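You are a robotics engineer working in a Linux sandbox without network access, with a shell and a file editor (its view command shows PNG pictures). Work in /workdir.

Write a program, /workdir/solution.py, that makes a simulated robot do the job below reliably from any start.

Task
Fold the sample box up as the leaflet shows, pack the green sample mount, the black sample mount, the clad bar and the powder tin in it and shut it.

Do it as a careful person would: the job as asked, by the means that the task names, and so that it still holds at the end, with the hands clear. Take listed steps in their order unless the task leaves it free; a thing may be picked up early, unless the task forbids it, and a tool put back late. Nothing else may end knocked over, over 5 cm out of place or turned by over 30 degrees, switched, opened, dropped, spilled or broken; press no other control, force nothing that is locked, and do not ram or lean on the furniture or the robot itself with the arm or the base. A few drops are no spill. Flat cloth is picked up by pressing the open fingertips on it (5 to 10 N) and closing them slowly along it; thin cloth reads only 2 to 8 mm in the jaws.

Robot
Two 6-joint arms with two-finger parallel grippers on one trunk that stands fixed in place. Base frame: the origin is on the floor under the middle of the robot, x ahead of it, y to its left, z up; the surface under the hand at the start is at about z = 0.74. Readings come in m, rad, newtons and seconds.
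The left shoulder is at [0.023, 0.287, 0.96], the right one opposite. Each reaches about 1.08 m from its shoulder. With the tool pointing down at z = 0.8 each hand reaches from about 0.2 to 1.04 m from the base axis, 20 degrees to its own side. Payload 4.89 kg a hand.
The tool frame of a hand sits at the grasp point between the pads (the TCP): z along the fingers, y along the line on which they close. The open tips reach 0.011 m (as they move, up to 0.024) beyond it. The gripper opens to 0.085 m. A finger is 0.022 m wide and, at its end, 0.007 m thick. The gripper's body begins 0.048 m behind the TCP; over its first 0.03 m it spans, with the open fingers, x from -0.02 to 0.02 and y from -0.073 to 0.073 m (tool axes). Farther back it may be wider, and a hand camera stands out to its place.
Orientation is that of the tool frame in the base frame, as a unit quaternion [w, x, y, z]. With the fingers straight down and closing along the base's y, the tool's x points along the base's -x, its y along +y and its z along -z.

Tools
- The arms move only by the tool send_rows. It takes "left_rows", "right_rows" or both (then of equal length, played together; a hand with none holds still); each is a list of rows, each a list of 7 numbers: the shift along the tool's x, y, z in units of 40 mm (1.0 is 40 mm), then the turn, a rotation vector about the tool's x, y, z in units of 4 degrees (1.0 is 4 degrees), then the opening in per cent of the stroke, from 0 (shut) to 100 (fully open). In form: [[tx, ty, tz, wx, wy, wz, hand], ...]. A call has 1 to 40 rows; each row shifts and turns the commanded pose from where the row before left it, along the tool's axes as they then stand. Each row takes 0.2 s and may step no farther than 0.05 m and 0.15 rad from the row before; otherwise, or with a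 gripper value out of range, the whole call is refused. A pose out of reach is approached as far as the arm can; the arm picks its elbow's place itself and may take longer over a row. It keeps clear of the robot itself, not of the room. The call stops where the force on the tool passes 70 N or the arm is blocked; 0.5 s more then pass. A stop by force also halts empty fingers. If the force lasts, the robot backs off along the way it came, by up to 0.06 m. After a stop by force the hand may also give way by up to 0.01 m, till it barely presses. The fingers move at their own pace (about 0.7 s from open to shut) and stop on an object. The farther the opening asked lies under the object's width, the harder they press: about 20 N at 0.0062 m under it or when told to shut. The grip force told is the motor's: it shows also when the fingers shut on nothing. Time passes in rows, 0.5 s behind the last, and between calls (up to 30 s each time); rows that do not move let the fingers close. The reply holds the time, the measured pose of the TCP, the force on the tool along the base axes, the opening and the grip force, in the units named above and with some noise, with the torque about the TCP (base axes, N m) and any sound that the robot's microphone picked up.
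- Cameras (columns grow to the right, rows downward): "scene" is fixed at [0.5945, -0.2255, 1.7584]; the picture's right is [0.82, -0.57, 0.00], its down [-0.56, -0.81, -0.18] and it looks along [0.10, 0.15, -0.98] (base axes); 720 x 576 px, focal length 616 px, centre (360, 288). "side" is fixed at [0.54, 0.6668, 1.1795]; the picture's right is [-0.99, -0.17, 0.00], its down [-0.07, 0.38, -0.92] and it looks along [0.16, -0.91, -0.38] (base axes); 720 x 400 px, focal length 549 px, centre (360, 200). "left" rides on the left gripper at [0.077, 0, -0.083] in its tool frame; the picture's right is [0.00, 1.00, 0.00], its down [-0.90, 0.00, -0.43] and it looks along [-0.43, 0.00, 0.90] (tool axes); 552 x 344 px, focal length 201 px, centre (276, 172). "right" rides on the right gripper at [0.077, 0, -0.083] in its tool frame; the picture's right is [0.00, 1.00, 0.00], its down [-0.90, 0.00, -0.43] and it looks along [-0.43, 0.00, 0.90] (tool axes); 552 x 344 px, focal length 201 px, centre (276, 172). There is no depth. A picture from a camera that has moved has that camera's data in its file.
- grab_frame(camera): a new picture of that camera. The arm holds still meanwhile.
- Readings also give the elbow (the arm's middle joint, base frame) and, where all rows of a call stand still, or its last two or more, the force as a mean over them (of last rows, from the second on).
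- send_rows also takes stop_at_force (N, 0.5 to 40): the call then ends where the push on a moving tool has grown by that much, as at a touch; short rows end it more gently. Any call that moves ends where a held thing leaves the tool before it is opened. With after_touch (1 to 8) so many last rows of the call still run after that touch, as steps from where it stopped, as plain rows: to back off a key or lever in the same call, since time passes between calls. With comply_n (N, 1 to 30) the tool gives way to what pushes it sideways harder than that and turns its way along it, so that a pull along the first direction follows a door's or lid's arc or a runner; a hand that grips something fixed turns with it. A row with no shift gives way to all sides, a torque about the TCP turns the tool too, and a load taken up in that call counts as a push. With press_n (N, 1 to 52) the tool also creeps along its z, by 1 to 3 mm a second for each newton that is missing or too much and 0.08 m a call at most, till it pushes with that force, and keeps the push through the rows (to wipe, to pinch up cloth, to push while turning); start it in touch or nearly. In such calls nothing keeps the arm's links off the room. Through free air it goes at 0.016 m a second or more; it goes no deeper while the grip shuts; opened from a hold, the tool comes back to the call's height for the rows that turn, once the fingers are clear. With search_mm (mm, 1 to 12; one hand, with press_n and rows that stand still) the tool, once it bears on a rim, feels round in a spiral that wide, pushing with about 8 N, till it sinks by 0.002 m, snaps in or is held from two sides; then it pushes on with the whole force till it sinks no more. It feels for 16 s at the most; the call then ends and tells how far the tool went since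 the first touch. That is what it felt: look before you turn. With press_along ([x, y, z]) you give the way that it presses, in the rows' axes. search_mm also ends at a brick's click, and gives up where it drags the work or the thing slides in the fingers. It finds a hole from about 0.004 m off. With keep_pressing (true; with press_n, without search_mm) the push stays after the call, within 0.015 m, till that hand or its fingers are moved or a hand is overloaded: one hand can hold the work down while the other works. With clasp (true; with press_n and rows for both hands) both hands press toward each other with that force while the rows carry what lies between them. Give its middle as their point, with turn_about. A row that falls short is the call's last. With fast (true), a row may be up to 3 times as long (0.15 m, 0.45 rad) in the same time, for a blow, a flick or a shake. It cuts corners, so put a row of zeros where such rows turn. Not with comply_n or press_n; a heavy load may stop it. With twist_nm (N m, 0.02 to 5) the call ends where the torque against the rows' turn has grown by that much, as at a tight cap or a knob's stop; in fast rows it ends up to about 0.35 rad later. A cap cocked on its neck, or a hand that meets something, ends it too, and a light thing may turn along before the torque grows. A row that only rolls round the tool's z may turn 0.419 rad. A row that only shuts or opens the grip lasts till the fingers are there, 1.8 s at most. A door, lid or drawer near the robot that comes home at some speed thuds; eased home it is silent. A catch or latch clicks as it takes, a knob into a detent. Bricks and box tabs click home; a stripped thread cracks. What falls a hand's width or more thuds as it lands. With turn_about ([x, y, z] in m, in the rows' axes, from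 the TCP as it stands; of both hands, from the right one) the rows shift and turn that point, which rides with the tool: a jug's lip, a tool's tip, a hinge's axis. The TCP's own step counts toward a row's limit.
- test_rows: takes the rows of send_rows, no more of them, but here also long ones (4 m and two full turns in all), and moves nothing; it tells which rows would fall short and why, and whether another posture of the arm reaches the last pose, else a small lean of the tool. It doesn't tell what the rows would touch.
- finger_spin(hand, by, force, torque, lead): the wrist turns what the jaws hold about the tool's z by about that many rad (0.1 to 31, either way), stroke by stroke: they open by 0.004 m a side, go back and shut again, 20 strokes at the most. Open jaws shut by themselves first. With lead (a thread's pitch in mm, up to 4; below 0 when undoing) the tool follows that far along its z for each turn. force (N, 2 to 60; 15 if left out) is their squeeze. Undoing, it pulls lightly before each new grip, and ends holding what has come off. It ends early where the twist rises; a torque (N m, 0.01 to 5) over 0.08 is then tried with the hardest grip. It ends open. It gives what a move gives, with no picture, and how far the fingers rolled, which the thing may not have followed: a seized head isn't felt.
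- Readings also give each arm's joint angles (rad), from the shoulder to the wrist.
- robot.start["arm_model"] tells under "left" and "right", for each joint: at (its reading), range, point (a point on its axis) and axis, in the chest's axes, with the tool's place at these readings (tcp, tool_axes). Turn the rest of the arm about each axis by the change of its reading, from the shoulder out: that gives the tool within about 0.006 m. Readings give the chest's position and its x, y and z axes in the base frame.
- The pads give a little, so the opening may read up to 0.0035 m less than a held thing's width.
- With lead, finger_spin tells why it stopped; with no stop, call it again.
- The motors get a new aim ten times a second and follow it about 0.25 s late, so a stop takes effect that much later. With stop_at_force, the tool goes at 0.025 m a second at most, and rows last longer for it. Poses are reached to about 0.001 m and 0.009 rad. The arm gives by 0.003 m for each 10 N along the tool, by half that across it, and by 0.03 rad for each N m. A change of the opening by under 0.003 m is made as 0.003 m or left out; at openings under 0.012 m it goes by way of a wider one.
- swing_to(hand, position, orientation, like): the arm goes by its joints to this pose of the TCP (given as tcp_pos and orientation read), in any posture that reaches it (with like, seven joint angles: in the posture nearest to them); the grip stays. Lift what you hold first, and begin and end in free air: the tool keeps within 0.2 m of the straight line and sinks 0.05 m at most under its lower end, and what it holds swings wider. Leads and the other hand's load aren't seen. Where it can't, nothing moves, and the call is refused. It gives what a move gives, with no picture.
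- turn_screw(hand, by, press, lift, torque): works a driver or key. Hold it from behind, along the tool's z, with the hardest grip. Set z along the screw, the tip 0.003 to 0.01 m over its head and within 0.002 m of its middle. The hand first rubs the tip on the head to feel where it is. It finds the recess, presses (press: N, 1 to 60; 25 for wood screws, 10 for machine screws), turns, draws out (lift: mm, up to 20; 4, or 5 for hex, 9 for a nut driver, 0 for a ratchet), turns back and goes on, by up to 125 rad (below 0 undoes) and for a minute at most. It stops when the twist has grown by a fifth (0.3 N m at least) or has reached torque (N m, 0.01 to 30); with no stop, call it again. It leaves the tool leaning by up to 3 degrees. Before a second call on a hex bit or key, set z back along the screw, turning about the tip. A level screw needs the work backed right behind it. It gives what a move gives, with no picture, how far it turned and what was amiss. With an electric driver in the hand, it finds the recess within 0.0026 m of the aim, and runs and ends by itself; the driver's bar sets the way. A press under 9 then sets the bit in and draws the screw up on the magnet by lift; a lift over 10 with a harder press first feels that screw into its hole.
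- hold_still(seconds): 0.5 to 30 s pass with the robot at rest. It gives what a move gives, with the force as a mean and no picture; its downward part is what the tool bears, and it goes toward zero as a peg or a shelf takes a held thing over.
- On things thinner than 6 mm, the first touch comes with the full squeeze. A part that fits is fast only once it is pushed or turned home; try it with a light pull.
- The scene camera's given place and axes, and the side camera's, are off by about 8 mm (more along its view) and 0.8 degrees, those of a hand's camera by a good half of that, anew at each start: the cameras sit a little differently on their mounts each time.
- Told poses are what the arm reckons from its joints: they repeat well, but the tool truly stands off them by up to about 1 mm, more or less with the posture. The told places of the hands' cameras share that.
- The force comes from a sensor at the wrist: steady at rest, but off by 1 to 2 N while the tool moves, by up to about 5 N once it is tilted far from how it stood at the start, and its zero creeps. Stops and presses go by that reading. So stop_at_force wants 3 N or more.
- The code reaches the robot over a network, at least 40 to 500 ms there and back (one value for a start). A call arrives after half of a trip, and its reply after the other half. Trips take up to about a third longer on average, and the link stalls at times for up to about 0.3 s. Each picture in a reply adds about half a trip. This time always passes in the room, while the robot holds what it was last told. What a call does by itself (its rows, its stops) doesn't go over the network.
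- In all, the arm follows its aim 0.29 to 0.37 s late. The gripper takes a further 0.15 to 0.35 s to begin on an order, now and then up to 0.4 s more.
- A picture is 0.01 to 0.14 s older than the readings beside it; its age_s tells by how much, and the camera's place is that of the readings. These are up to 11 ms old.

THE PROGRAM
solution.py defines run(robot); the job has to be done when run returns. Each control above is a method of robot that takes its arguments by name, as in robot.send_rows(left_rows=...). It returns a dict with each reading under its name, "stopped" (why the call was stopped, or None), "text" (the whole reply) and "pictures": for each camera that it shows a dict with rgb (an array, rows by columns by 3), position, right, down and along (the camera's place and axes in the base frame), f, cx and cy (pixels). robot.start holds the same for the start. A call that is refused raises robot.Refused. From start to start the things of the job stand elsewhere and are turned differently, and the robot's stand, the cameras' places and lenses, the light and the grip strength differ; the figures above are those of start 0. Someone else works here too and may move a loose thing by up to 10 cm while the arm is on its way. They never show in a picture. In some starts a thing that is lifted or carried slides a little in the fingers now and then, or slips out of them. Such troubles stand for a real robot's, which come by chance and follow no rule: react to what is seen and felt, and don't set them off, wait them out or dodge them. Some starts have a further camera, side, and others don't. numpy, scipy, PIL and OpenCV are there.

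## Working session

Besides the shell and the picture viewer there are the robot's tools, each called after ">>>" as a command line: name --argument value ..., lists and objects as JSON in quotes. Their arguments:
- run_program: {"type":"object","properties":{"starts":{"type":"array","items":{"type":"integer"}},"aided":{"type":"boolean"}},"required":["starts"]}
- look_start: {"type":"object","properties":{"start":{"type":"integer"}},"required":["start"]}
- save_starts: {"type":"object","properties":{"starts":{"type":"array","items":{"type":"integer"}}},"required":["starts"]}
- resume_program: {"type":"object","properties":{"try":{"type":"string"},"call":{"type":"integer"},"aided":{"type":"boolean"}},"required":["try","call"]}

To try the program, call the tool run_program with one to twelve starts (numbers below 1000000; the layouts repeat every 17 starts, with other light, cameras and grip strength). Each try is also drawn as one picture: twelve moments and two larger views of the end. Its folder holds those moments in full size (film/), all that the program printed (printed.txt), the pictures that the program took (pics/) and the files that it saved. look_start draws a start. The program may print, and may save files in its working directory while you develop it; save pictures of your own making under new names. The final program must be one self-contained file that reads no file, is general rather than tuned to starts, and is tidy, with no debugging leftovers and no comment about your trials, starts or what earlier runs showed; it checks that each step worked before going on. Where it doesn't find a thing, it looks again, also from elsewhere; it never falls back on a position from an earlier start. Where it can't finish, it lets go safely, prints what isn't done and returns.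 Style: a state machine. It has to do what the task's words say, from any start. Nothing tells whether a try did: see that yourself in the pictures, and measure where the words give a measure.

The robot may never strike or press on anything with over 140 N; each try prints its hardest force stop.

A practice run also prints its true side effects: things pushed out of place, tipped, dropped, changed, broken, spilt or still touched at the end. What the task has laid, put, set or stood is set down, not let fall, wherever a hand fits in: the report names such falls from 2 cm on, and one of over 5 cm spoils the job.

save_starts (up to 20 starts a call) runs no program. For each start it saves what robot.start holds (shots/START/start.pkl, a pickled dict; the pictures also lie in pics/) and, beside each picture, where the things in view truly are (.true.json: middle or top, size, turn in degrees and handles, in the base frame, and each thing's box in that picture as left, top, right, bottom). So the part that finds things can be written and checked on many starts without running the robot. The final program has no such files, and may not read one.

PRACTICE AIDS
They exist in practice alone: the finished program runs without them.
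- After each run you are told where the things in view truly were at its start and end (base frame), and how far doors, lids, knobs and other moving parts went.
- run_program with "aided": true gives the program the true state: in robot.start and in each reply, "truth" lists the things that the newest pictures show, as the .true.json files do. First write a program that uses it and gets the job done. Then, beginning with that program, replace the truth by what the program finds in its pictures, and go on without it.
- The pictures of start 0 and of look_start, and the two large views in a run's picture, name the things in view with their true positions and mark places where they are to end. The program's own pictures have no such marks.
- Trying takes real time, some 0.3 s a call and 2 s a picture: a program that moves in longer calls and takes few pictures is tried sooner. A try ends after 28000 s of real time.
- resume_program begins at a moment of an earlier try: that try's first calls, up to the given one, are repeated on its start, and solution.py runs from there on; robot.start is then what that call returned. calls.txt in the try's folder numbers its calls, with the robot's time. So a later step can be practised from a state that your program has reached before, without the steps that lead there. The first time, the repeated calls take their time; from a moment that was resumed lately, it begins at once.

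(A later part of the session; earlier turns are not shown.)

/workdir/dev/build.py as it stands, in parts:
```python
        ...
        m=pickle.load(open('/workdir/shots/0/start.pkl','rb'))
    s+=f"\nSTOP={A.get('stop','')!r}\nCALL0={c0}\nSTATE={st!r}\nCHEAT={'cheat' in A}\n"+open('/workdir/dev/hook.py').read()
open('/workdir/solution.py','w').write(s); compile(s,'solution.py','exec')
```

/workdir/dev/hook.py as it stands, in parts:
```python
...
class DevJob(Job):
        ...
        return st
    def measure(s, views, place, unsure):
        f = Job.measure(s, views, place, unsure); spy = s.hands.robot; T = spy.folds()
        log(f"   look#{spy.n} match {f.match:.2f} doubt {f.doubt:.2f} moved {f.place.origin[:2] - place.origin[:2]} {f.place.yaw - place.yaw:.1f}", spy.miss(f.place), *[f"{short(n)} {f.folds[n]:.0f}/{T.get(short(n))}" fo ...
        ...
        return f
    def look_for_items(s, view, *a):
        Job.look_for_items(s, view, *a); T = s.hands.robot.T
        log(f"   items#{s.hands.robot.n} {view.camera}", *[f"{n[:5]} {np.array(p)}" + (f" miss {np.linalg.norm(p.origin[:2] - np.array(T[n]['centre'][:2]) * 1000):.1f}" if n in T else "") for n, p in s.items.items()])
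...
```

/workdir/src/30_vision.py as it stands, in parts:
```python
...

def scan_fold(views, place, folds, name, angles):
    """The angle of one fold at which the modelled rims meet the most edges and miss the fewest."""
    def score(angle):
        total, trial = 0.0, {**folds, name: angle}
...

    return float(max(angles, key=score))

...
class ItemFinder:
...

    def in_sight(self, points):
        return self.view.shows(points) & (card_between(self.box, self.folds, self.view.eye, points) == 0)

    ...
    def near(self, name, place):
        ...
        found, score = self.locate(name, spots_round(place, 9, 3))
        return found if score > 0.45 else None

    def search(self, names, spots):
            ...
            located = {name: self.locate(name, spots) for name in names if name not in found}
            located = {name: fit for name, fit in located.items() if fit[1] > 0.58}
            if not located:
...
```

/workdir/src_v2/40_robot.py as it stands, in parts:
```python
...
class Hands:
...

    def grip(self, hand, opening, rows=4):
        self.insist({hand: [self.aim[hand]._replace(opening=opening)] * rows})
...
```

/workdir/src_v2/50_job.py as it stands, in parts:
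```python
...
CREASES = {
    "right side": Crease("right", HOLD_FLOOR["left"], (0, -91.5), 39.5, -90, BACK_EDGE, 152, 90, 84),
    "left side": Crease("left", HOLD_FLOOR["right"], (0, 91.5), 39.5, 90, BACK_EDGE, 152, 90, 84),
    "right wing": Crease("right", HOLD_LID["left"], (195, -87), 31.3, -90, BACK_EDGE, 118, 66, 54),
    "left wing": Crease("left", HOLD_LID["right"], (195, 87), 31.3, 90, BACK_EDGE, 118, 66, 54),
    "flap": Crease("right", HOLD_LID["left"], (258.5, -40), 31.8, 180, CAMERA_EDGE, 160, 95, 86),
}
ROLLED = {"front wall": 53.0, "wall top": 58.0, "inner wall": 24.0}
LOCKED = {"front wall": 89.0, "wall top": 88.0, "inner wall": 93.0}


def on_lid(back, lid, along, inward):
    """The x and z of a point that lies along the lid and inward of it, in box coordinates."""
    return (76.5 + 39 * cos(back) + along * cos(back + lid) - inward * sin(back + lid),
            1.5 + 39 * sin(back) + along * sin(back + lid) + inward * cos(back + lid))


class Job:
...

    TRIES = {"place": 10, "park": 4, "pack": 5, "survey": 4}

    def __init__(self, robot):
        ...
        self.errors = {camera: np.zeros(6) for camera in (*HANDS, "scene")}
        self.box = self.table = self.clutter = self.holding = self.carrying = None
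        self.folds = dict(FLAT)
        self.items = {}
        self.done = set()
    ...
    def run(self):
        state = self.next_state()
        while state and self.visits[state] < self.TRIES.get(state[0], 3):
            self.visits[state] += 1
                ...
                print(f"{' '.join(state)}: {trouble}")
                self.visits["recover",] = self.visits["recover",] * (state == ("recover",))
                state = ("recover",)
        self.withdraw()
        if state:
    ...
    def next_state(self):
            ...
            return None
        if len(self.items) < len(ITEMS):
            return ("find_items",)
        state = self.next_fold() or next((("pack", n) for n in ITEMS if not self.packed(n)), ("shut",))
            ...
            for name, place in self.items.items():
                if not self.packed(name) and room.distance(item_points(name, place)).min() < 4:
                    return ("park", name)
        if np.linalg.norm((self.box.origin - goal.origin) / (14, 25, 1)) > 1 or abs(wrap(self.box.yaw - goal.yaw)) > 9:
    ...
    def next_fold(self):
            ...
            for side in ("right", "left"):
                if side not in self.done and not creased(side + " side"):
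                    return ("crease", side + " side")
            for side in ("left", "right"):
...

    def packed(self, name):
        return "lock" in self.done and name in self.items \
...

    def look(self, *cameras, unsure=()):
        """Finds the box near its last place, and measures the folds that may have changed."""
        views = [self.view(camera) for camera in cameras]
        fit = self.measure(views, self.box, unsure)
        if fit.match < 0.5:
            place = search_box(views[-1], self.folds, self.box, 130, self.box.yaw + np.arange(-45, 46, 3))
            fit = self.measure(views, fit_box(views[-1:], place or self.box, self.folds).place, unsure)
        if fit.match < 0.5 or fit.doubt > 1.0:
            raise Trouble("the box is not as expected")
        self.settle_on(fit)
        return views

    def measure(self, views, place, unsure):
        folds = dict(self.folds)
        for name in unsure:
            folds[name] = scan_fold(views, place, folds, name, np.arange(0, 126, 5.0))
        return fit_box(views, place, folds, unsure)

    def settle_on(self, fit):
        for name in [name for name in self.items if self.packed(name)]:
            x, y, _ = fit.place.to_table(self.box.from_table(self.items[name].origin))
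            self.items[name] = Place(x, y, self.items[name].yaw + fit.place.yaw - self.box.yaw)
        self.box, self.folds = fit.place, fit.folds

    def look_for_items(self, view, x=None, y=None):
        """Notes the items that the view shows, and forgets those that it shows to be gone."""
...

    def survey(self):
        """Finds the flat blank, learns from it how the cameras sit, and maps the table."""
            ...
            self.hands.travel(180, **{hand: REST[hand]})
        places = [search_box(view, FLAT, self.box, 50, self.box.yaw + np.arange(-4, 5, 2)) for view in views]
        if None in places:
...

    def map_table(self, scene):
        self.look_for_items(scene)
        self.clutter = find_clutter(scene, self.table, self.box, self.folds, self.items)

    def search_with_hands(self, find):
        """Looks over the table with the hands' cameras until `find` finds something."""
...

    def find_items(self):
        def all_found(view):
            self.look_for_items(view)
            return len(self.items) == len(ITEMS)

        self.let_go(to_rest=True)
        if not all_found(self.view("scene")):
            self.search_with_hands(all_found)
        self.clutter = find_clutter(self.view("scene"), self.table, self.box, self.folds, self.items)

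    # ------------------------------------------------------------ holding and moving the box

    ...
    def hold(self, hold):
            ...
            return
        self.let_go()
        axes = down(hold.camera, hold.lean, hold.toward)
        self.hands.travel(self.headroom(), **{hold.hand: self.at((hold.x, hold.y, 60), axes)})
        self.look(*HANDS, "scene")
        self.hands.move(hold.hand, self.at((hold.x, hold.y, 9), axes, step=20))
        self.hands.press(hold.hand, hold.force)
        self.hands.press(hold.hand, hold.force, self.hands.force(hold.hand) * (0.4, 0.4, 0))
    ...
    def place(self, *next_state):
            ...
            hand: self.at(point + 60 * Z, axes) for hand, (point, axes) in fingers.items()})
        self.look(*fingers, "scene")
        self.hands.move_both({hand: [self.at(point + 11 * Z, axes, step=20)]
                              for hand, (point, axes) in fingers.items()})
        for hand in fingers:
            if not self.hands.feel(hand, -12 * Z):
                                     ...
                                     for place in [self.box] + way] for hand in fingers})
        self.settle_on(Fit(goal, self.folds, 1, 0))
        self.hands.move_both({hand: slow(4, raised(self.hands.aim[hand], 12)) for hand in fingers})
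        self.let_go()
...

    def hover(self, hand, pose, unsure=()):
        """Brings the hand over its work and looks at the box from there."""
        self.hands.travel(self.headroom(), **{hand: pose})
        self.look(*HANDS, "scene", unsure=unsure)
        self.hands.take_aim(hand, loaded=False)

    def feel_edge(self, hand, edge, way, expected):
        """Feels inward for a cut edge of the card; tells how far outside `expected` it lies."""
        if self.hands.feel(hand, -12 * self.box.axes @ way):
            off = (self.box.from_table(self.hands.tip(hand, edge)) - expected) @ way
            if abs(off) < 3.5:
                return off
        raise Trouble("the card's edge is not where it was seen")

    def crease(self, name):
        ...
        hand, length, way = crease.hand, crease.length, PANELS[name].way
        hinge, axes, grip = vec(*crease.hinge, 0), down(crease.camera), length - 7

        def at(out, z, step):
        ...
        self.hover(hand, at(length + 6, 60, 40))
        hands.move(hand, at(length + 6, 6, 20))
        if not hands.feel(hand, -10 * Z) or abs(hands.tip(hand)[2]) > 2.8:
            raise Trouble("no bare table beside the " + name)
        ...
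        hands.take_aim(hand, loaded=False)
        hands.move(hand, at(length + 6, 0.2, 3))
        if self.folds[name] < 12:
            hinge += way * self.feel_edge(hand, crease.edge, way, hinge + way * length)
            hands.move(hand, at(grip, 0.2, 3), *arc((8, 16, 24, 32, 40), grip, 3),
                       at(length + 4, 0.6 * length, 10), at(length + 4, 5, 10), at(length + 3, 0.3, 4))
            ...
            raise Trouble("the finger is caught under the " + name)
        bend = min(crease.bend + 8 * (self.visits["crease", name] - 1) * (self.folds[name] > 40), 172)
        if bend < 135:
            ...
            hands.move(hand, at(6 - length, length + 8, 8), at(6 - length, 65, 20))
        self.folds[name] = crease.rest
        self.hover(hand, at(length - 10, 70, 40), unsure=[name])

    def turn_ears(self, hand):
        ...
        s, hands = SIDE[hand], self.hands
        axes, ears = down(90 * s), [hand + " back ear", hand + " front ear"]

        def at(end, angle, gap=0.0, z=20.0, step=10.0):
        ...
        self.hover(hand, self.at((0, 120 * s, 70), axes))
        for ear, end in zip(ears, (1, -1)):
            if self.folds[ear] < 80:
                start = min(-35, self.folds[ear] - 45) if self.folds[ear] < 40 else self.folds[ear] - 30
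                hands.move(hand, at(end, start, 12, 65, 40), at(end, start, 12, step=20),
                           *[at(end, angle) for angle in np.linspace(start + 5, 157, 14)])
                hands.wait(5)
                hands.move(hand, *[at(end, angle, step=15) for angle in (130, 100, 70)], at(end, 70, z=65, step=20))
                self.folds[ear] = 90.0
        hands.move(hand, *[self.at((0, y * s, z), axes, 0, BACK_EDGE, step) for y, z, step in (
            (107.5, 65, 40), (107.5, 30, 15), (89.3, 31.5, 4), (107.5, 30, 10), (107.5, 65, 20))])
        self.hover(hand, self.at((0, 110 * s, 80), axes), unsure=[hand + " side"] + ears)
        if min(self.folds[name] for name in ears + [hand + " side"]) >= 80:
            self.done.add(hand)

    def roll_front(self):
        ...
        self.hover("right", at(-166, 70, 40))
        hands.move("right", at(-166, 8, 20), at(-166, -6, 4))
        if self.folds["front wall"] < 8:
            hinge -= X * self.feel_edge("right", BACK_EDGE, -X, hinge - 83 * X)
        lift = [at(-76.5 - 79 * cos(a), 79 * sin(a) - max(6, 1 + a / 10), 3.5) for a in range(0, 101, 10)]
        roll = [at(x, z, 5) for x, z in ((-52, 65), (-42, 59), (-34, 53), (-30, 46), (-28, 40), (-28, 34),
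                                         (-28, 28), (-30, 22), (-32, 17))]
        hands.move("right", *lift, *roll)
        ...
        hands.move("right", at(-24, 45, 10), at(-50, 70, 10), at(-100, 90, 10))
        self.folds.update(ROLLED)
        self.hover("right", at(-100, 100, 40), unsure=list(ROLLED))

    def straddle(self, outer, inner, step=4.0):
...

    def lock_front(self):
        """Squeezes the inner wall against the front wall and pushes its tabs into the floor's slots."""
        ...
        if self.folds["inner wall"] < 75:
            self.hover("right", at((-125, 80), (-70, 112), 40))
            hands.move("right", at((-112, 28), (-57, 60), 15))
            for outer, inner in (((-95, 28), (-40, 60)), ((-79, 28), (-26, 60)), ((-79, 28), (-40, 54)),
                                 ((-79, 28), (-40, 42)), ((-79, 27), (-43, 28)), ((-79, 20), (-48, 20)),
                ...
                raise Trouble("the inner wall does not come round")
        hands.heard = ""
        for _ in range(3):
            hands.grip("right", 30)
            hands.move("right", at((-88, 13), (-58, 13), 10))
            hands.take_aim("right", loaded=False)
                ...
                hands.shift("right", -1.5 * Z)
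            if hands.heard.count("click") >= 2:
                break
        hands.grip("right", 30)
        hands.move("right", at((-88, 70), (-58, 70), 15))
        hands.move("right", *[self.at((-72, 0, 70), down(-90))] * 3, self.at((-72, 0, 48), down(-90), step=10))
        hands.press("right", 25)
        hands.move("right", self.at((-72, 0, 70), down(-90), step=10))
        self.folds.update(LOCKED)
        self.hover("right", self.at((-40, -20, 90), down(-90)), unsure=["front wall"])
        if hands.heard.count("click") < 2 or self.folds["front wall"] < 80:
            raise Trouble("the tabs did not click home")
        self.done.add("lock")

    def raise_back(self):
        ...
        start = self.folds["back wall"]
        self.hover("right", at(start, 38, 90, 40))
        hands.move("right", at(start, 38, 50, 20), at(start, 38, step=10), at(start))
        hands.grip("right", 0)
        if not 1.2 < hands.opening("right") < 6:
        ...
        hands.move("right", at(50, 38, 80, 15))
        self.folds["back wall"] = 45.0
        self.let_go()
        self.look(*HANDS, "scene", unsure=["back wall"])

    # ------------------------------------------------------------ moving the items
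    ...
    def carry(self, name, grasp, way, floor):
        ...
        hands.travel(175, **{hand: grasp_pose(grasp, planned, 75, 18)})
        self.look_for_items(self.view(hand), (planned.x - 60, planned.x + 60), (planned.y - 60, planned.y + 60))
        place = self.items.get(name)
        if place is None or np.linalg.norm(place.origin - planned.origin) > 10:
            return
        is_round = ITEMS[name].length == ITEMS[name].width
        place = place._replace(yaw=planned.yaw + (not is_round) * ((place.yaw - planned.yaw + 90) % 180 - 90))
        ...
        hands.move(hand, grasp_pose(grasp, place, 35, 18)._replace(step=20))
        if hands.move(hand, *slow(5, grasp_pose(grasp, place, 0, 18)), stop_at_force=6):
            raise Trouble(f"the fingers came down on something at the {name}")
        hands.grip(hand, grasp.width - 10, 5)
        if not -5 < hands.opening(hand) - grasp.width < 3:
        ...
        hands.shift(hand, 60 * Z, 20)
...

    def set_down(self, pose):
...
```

```bash
cd /workdir && python3 - <<'E'
exec(open('dev/sub.py').read())
sub('src/30_vision.py',
"return found if score > 0.45 else None","return found if score > 0.42 else None",
"if fit[1] > 0.58}","if fit[1] > 0.48}",
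'''def scan_fold(views, place, folds, name, angles):
    """The angle of one fold at which the modelled rims meet the most edges and miss the fewest."""
''','''def scan_fold(views, place, folds, name):
    """The angle of one fold at which the modelled rims meet the most edges and miss the fewest."""
''',
"    return float(max(angles, key=score))","    return float(max(range(-45 if name.endswith(\"ear\") else 0, 91 if name.endswith(\"wing\") else 101, 5), key=score))",
'''    def in_sight(self, points):
''','''    def shows(self, name, place):
        """Whether the item's top would be in plain sight there."""
        rim, normals = item_rim(ITEMS[name], place.yaw)
        return self.in_sight(place.origin + rim + 4 * normals + Z * ITEMS[name].height).all()

    def in_sight(self, points):
''')
sub('src/40_robot.py',
'''    def grip(self, hand, opening, rows=4):''',
'''    def lower(self, **goals):
        """Brings the hands down gently through what should be free air."""
        if self.move_both({hand: slow(5, goal) for hand, goal in goals.items()}, stop_at_force=7):
            raise Trouble("the fingers came down on something")

    def grip(self, hand, opening, rows=4):''')
sub('src/50_job.py',
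'BACK_EDGE, 152, 90, 84),\n    "left side"','BACK_EDGE, 152, 90, 72),\n    "left side"',
'BACK_EDGE, 152, 90, 84),\n    "right wing"','BACK_EDGE, 152, 90, 72),\n    "right wing"',
'118, 66, 54),\n    "left wing"','118, 66, 45),\n    "left wing"',
'118, 66, 54),\n    "flap"','118, 66, 45),\n    "flap"',
'160, 95, 86)','160, 95, 78)',
'''LOCKED = {"front wall": 89.0, "wall top": 88.0, "inner wall": 93.0}
''','''LOCKED = {"front wall": 89.0, "wall top": 88.0, "inner wall": 93.0}
SHUT = {"back wall": 89.0, "lid": 91.0, "flap": 92.0, "left wing": 88.0, "right wing": 88.0}
RECOVER = ("recover",)


def ears(side):
    return [side + " back ear", side + " front ear"]
''',
'"inner wall": 24.0}','"inner wall": 32.0}',
'TRIES = {"place": 10, "park": 4, "pack": 5, "survey": 4}','TRIES = {"place": 14, "pack": 7, "find_items": 8}',
'''        self.box = self.table = self.clutter = self.holding = self.carrying = None
        self.folds = dict(FLAT)
''','''        self.box = self.table = self.clutter = self.fixtures = None
        self.holding = self.carrying = self.unconfirmed = None
        self.folds = dict(FLAT)
        self.unsure = []
''',
'self.TRIES.get(state[0], 3)','self.TRIES.get(state[0], 4)',
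'''                self.visits["recover",] = self.visits["recover",] * (state == ("recover",))
                state = ("recover",)
''','''                if state != RECOVER:
                    state, self.visits[RECOVER] = RECOVER, 0
''',
'''                if not self.packed(name) and room.distance(item_points(name, place)).min() < 4:
''','''                in_the_way = not self.packed(name) and room.distance(item_points(name, place)).min() < 4
                if in_the_way and self.visits["park", name] < 4:
''',
'''                if side not in self.done and not creased(side + " side"):
''','''                if not creased(side + " side") and max(self.folds[ear] for ear in ears(side)) < 45:
''',
'''    def look(self, *cameras, unsure=()):
        """Finds the box near its last place, and measures the folds that may have changed."""
        views = [self.view(camera) for camera in cameras]
        fit = self.measure(views, self.box, unsure)
        if fit.match < 0.5:
            place = search_box(views[-1], self.folds, self.box, 130, self.box.yaw + np.arange(-45, 46, 3))
            fit = self.measure(views, fit_box(views[-1:], place or self.box, self.folds).place, unsure)
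        if fit.match < 0.5 or fit.doubt > 1.0:
            raise Trouble("the box is not as expected")
        self.settle_on(fit)
        return views

    def measure(self, views, place, unsure):
        folds = dict(self.folds)
        for name in unsure:
            folds[name] = scan_fold(views, place, folds, name, np.arange(0, 126, 5.0))
        return fit_box(views, place, folds, unsure)
''','''    def expect(self, folds):
        """Notes what the next moves should make of these folds, for the next look to check."""
        self.folds.update(folds)
        self.unsure = list(folds)

    def look(self, *hands):
        """Finds the box near its last place, and measures the folds that may have changed."""
        views = [self.view(camera) for camera in (*hands, "scene")]
        fit = self.measure(views, self.box)
        if fit.match < 0.5:
            fit = max(fit, self.measure(views, self.box_in(views[-1])), key=lambda f: f.match)
        if fit.match < 0.5 or fit.doubt > 1.0:
            raise Trouble("the box is not as expected")
        self.box_moved(fit.place)
        self.folds, self.unsure = fit.folds, []
        return views[-1]

    def box_in(self, scene):
        """Where the scene shows the box, which may have been pushed or moved."""
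        place = search_box(scene, self.folds, self.box, 150, self.box.yaw + np.arange(-60, 61, 3))
        return fit_box([scene], place or self.box, self.folds).place

    def measure(self, views, place):
        folds = dict(self.folds)
        for name in self.unsure:
            folds[name] = scan_fold(views, place, folds, name)
        return fit_box(views, place, folds, self.unsure)
''',
'''    def settle_on(self, fit):
        for name in [name for name in self.items if self.packed(name)]:
            x, y, _ = fit.place.to_table(self.box.from_table(self.items[name].origin))
            self.items[name] = Place(x, y, self.items[name].yaw + fit.place.yaw - self.box.yaw)
        self.box, self.folds = fit.place, fit.folds
''','''    def box_moved(self, place):
        for name in [name for name in self.items if self.packed(name)]:
            x, y, _ = place.to_table(self.box.from_table(self.items[name].origin))
            self.items[name] = Place(x, y, self.items[name].yaw + place.yaw - self.box.yaw)
        self.box = place
''')
s=open('src/50_job.py').read()
a=s.index('    def look_for_items'); b=s.index('    def survey')
s=s[:a]+'''    def look_for_items(self, view, names):
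        """Searches the view for these items, wherever nothing else is known to stand."""
        front, wall, line = self.table
        spots = table_grid(4, 0, (front, front + 500), (wall, min(line + 250, 450))).reshape(-1, 3)
        if self.fixtures:
            spots = spots[self.fixtures.distance(spots) > 8]
        for name, place in self.items.items():
            if name not in names:
                spots = spots[np.linalg.norm(spots - place.origin, axis=1) > 28]
        self.items.update(ItemFinder(view, self.box, self.folds).search(names, spots))
        return len(self.items) == len(ITEMS)

    def map_table(self, scene):
        """Checks where the items are, looks for those that have gone, and maps what else stands about."""
        finder, lost = ItemFinder(scene, self.box, self.folds), self.missing()
        for name, place in list(self.items.items()):
            found = finder.near(name, place)
            if found and not self.packed(name):
                self.items[name] = found
            elif not found and finder.shows(name, place):
                lost.append(name)
                if not self.packed(name):
                    del self.items[name]
        if lost:
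            self.look_for_items(scene, lost)
        self.clutter = find_clutter(scene, self.table, self.box, self.folds, self.items)
        if self.fixtures is None and not self.missing():
            self.fixtures = self.clutter

'''+s[b:]
a=s.index('    def map_table(self, scene):\n        self.look_for_items(scene)'); b=s.index('    def search_with_hands')
s=s[:a]+s[b:]
a=s.index('    def find_items'); b=s.index('    # ------------------------------------------------------------ holding')
s=s[:a]+'''    def overview(self):
        self.let_go(to_rest=True)
        self.map_table(self.look())

    def find_items(self):
        self.overview()
        if self.missing():
            self.search_with_hands(lambda view: self.look_for_items(view, self.missing()))
            self.clutter = find_clutter(self.view("scene"), self.table, self.box, self.folds, self.items)

'''+s[b:]
open('src/50_job.py','w').write(s)
sub('src/50_job.py',
'        if len(self.items) < len(ITEMS):\n','        if self.missing():\n',
'        return len(self.items) == len(ITEMS)\n\n    def map_table','        return not self.missing()\n\n    def map_table',
'    def packed(self, name):','    def missing(self):\n        return [name for name in ITEMS if name not in self.items]\n\n    def packed(self, name):',
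'self.box, 50, self.box.yaw + np.arange(-4, 5, 2))','self.box, 80, self.box.yaw + np.arange(-4, 5, 2))',
# hold
'''        self.look(*HANDS, "scene")
        self.hands.move(hold.hand, self.at((hold.x, hold.y, 9), axes, step=20))
''','''        self.look(*HANDS)
        self.hands.move(hold.hand, self.at((hold.x, hold.y, 60), axes))
        self.hands.lower(**{hold.hand: self.at((hold.x, hold.y, 9), axes)})
''',
'''        self.look(*fingers, "scene")
        self.hands.move_both({hand: [self.at(point + 11 * Z, axes, step=20)]
                              for hand, (point, axes) in fingers.items()})
''','''        self.look(*fingers)
        self.hands.move_both({hand: [self.at(point + z * Z, axes) for z in (60, 40)]
                              for hand, (point, axes) in fingers.items()})
        self.hands.lower(**{hand: self.at(point + 11 * Z, axes) for hand, (point, axes) in fingers.items()})
''',
'''        self.settle_on(Fit(goal, self.folds, 1, 0))
''','''        self.box_moved(way[12])
''',
'''        self.let_go()
        self.look(*HANDS, "scene")

    # ---''','''        self.let_go()
        self.box_moved(self.box_in(self.view("scene")))
        self.look(*HANDS)

    # ---''',
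'''    def hover(self, hand, pose, unsure=()):''','''    def hover(self, hand, pose):''',
'''        self.look(*HANDS, "scene", unsure=unsure)
        self.hands.take_aim''','''        self.look(*HANDS)
        self.hands.take_aim''',
'''        if self.hands.feel(hand, -12 * self.box.axes @ way):
            off = (self.box.from_table(self.hands.tip(hand, edge)) - expected) @ way
            if abs(off) < 3.5:
                return off
        raise''','''        off = 6.0
        for _ in range(3):
            touched = self.hands.feel(hand, -(off + 6) * self.box.axes @ way)
            off = (self.box.from_table(self.hands.tip(hand, edge)) - expected) @ way
            if off < 2.5:
                break
        if touched and abs(off) < 3.5:
            return off
        raise''',
'''        hands.move(hand, at(length + 6, 6, 20))
''','''        self.expect({name: crease.rest})
        self.folds.update({child: -19.0 for child, panel in PANELS.items() if panel.parent == name})
        hands.move(hand, at(length + 6, 40, 20))
        hands.lower(**{hand: at(length + 6, 6, 5)})
''',
'''        hinge, axes, grip = vec(*crease.hinge, 0), down(crease.camera), length - 7
''','''        hinge, axes, grip, before = vec(*crease.hinge, 0), down(crease.camera), length - 7, self.folds[name]
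''',
'''        hands.move(hand, at(length + 6, 0.2, 3))
        if self.folds[name] < 12:
''','''        hands.move(hand, at(length + 6, 1.1 if before < 12 else 0.3, 3))
        if before < 12:
''',
'''            hands.move(hand, at(grip, 0.2, 3), *arc(''','''            hands.move(hand, at(length, 0.3, 3), at(grip, 0.2, 3), *arc(''',
'(self.folds[name] > 40), 172)','(before > 40), 172)',
'''        self.folds[name] = crease.rest
        self.hover(hand, at(length - 10, 70, 40), unsure=[name])
''','''        self.hover(hand, at(length - 10, 70, 40))
''',
'''        axes, ears = down(90 * s), [hand + " back ear", hand + " front ear"]
''','''        axes, side, before = down(90 * s), hand + " side", dict(self.folds)
''',
'''        for ear, end in zip(ears, (1, -1)):
            if self.folds[ear] < 80:
                start = min(-35, self.folds[ear] - 45) if self.folds[ear] < 40 else self.folds[ear] - 30
                hands.move(hand, at(end, start, 12, 65, 40), at(end, start, 12, step=20),
                           *[at(end, angle) for angle in np.linspace(start + 5, 157, 14)])
                hands.wait(5)
                hands.move(hand, *[at(end, angle, step=15) for angle in (130, 100, 70)], at(end, 70, z=65, step=20))
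                self.folds[ear] = 90.0
''','''        self.expect(dict.fromkeys([side, *ears(hand)], 90.0))
        for ear, end in zip(ears(hand), (1, -1)):
            if before[ear] < 68:
                start = np.clip(before[ear] - 26, -60, -35) if before[ear] < 40 else before[ear] - 30
                hands.move(hand, at(end, start, 12, 65, 40))
                hands.lower(**{hand: at(end, start, 12)})
                hands.move(hand, *[at(end, angle) for angle in np.linspace(start + 5, 157, 14)])
                hands.wait(5)
                hands.move(hand, *[at(end, angle, step=15) for angle in (130, 100, 70)], at(end, 70, z=65, step=20))
''',
'''axes), unsure=[hand + " side"] + ears)
        if min(self.folds[name] for name in ears + [hand + " side"]) >= 80:
''','''axes))
        if min(self.folds[name] for name in [side, *ears(hand)]) >= 68:
''',
'''        hands.move("right", at(-166, 8, 20), at(-166, -6, 4))
        if self.folds["front wall"] < 8:
''','''        flat = self.folds["front wall"] < 8
        self.expect(ROLLED)
        hands.move("right", at(-166, 30, 20))
        hands.lower(right=at(-166, -6, 5))
        if flat:
''',
'(-30, 22), (-32, 17))]','(-30, 22), (-32, 17), (-32, 11))]',
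'''        self.folds.update(ROLLED)
        self.hover("right", at(-100, 100, 40), unsure=list(ROLLED))
''','''        self.hover("right", at(-100, 100, 40))
''')
s=open('src/50_job.py').read()
a=s.index('    def lock_front'); b=s.index('        hands.heard = ""')
s=s[:a]+'''    def swing_inner_wall(self):
        """Pinches the inner wall toward the front wall, lifting it until its tabs scrape past the floor."""
        hands, at = self.hands, self.straddle
        hands.move("right", at((-125, 80), (-70, 112), 40), at((-112, 28), (-57, 60), 15))
        for outer, inner in (((-95, 28), (-40, 60)), ((-79, 28), (-26, 60)), ((-79, 28), (-40, 54)), ((-79, 28), (-40, 42))):
            hands.insist({"right": [at(outer, inner)]})
        for _ in range(4):
            for outer, inner in (((-79, 27), (-43, 28)), ((-79, 20), (-48, 20)), ((-79, 16), (-54, 16)), ((-78, 14), (-60, 14))):
                hands.insist({"right": [at(outer, inner)]})
            hands.insist({"right": [at((-73.1, 14), (-73, 14))] * 5})
            for _ in range(9):
                if hands.opening("right") < 10.5:
                    return
                hands.shift("right", 1.5 * Z)
            hands.grip("right", 30)
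        raise Trouble("the inner wall does not come round")

    def lock_front(self):
        """Folds the inner wall down and pushes its tabs into the floor's slots."""
        hands, at = self.hands, self.straddle
        self.hold(HOLD_FLOOR["left"])
        self.hover("right", at((-125, 80), (-70, 112), 40))
        swung = self.folds["inner wall"] > 75 and self.folds["front wall"] > 75
        self.expect(LOCKED if swung else ROLLED)
        if swung:
            hands.move("right", at((-88, 70), (-58, 70), 40))
        else:
            self.swing_inner_wall()
        self.expect(LOCKED)
'''+s[b:]
open('src/50_job.py','w').write(s)
sub('src/50_job.py',
'''        self.folds.update(LOCKED)
        self.hover("right", self.at((-40, -20, 90), down(-90)), unsure=["front wall"])
        if hands.heard.count("click") < 2 or self.folds["front wall"] < 80:
            raise Trouble("the tabs did not click home")
''','''        if hands.heard.count("click") >= 2:
            self.unsure = ["front wall"]
        self.hover("right", self.at((-40, -20, 90), down(-90)))
        if hands.heard.count("click") < 2 or self.folds["front wall"] < 78:
            raise Trouble("the tabs did not click home")
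''',
'''        hands.heard = ""
        for _ in range(3):''','''        for _ in range(3):''',
'''        self.hover("right", at((-125, 80), (-70, 112), 40))
        swung = self.folds["inner wall"] > 75 and self.folds["front wall"] > 75
''','''        self.hover("right", at((-125, 80), (-70, 112), 40))
        swung = self.folds["front wall"] > 75
''',
'''        else:
            self.swing_inner_wall()
''','''        else:
            hands.heard = ""
            self.swing_inner_wall()
''',
'''        self.hover("right", at(start, 38, 90, 40))
''','''        self.hover("right", at(start, 38, 90, 40))
        self.expect({"back wall": 50.0})
''',
'''        self.folds["back wall"] = 45.0
        self.let_go()
        self.look(*HANDS, "scene", unsure=["back wall"])
''','''        self.let_go()
        self.look(*HANDS)
''',
'''        self.let_go(to_rest=True)
        self.map_table(self.look("scene")[0])
        if name not in self.items:
''','''        self.overview()
        if name not in self.items:
''',
'''        self.let_go(to_rest=True)
        self.map_table(self.look("scene")[0])
        if name not in self.items or self.packed(name):
''','''        self.overview()
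        if name not in self.items or self.packed(name):
''',
'''        self.look_for_items(self.view(hand), (planned.x - 60, planned.x + 60), (planned.y - 60, planned.y + 60))
        place = self.items.get(name)
        if place is None or np.linalg.norm(place.origin - planned.origin) > 10:
            return
''','''        place = ItemFinder(self.view(hand), self.box, self.folds).near(name, planned)
        if place is None and not (self.unconfirmed and np.linalg.norm(self.unconfirmed.origin - planned.origin) < 5):
            self.unconfirmed = planned
            return
        place = place or planned
''',
'''        if hands.move(hand, *slow(5, grasp_pose(grasp, place, 0, 18)), stop_at_force=6):
            raise Trouble(f"the fingers came down on something at the {name}")
''','''        hands.lower(**{hand: grasp_pose(grasp, place, 0, 18)})
''',
'''        self.look_for_items(self.view(hand), (way[-1].x - 40, way[-1].x + 40), (way[-1].y - 40, way[-1].y + 40))
''','',
'''        self.let_go()
        self.look(*HANDS, "scene", unsure=["back wall", "lid"])
''','''        self.overview()
        if not all(map(self.packed, ITEMS)):
            return
        self.let_go()
        self.unsure = ["back wall", "lid"]
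        self.look(*HANDS)
''',
'''        hands.press("left", 12)
''','''        hands.press("left", 12)
        self.expect(SHUT)
''',
'''        self.folds.update({"back wall": 90.0, "lid": 90.0, "flap": 92.0, "left wing": 90.0, "right wing": 90.0})
        self.let_go()
        self.look(*HANDS, "scene", unsure=["lid"])
        if self.folds["lid"] > 85:
''','''        self.let_go()
        self.look(*HANDS)
        if self.folds["back wall"] + self.folds["lid"] > 174 and min(self.folds[name] for name in SHUT) > 65:
''',
'''        place = search_box(scene, self.folds, self.box, 130, self.box.yaw + np.arange(-45, 46, 3)) or self.box
        self.settle_on(fit_box([scene], place, self.folds))
        self.let_go()
        unsure = [name for name in ("back wall", "lid", "flap", "left wing", "right wing")] if "lock" in self.done \\
            else ["left side", "right side", *ROLLED]
        self.look(*HANDS, "scene", unsure=unsure)
''','''        self.box_moved(self.box_in(scene))
        self.let_go()
        self.look(*HANDS)
''')
sub('dev/hook.py',
'''    def measure(s, views, place, unsure):
        f = Job.measure(s, views, place, unsure);''','''    def measure(s, views, place):
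        unsure = s.unsure; f = Job.measure(s, views, place);''',
'''    def look_for_items(s, view, *a):
        Job.look_for_items(s, view, *a); T''','''    def map_table(s, view, *a):
        Job.map_table(s, view, *a); T''')
E
grep -n 'unsure\|settle_on\|"scene")' src/50_job.py | head -40; python3 dev/build.py && python3 -m pyflakes solution.py 2>&1 | head
```

```text
42:        self.errors = {camera: np.zeros(6) for camera in (*HANDS, "scene")}
46:        self.unsure = []
134:        self.unsure = list(folds)
138:        views = [self.view(camera) for camera in (*hands, "scene")]
145:        self.folds, self.unsure = fit.folds, []
155:        for name in self.unsure:
157:        return fit_box(views, place, folds, self.unsure)
197:        scene = self.view("scene")
218:        scene = self.view("scene")
246:            self.clutter = find_clutter(self.view("scene"), self.table, self.box, self.folds, self.items)
307:        self.box_moved(self.box_in(self.view("scene")))
477:            self.unsure = ["front wall"]
634:        self.unsure = ["back wall", "lid"]
689:        scene = self.view("scene")
python3.13: No module named pyflakes
```

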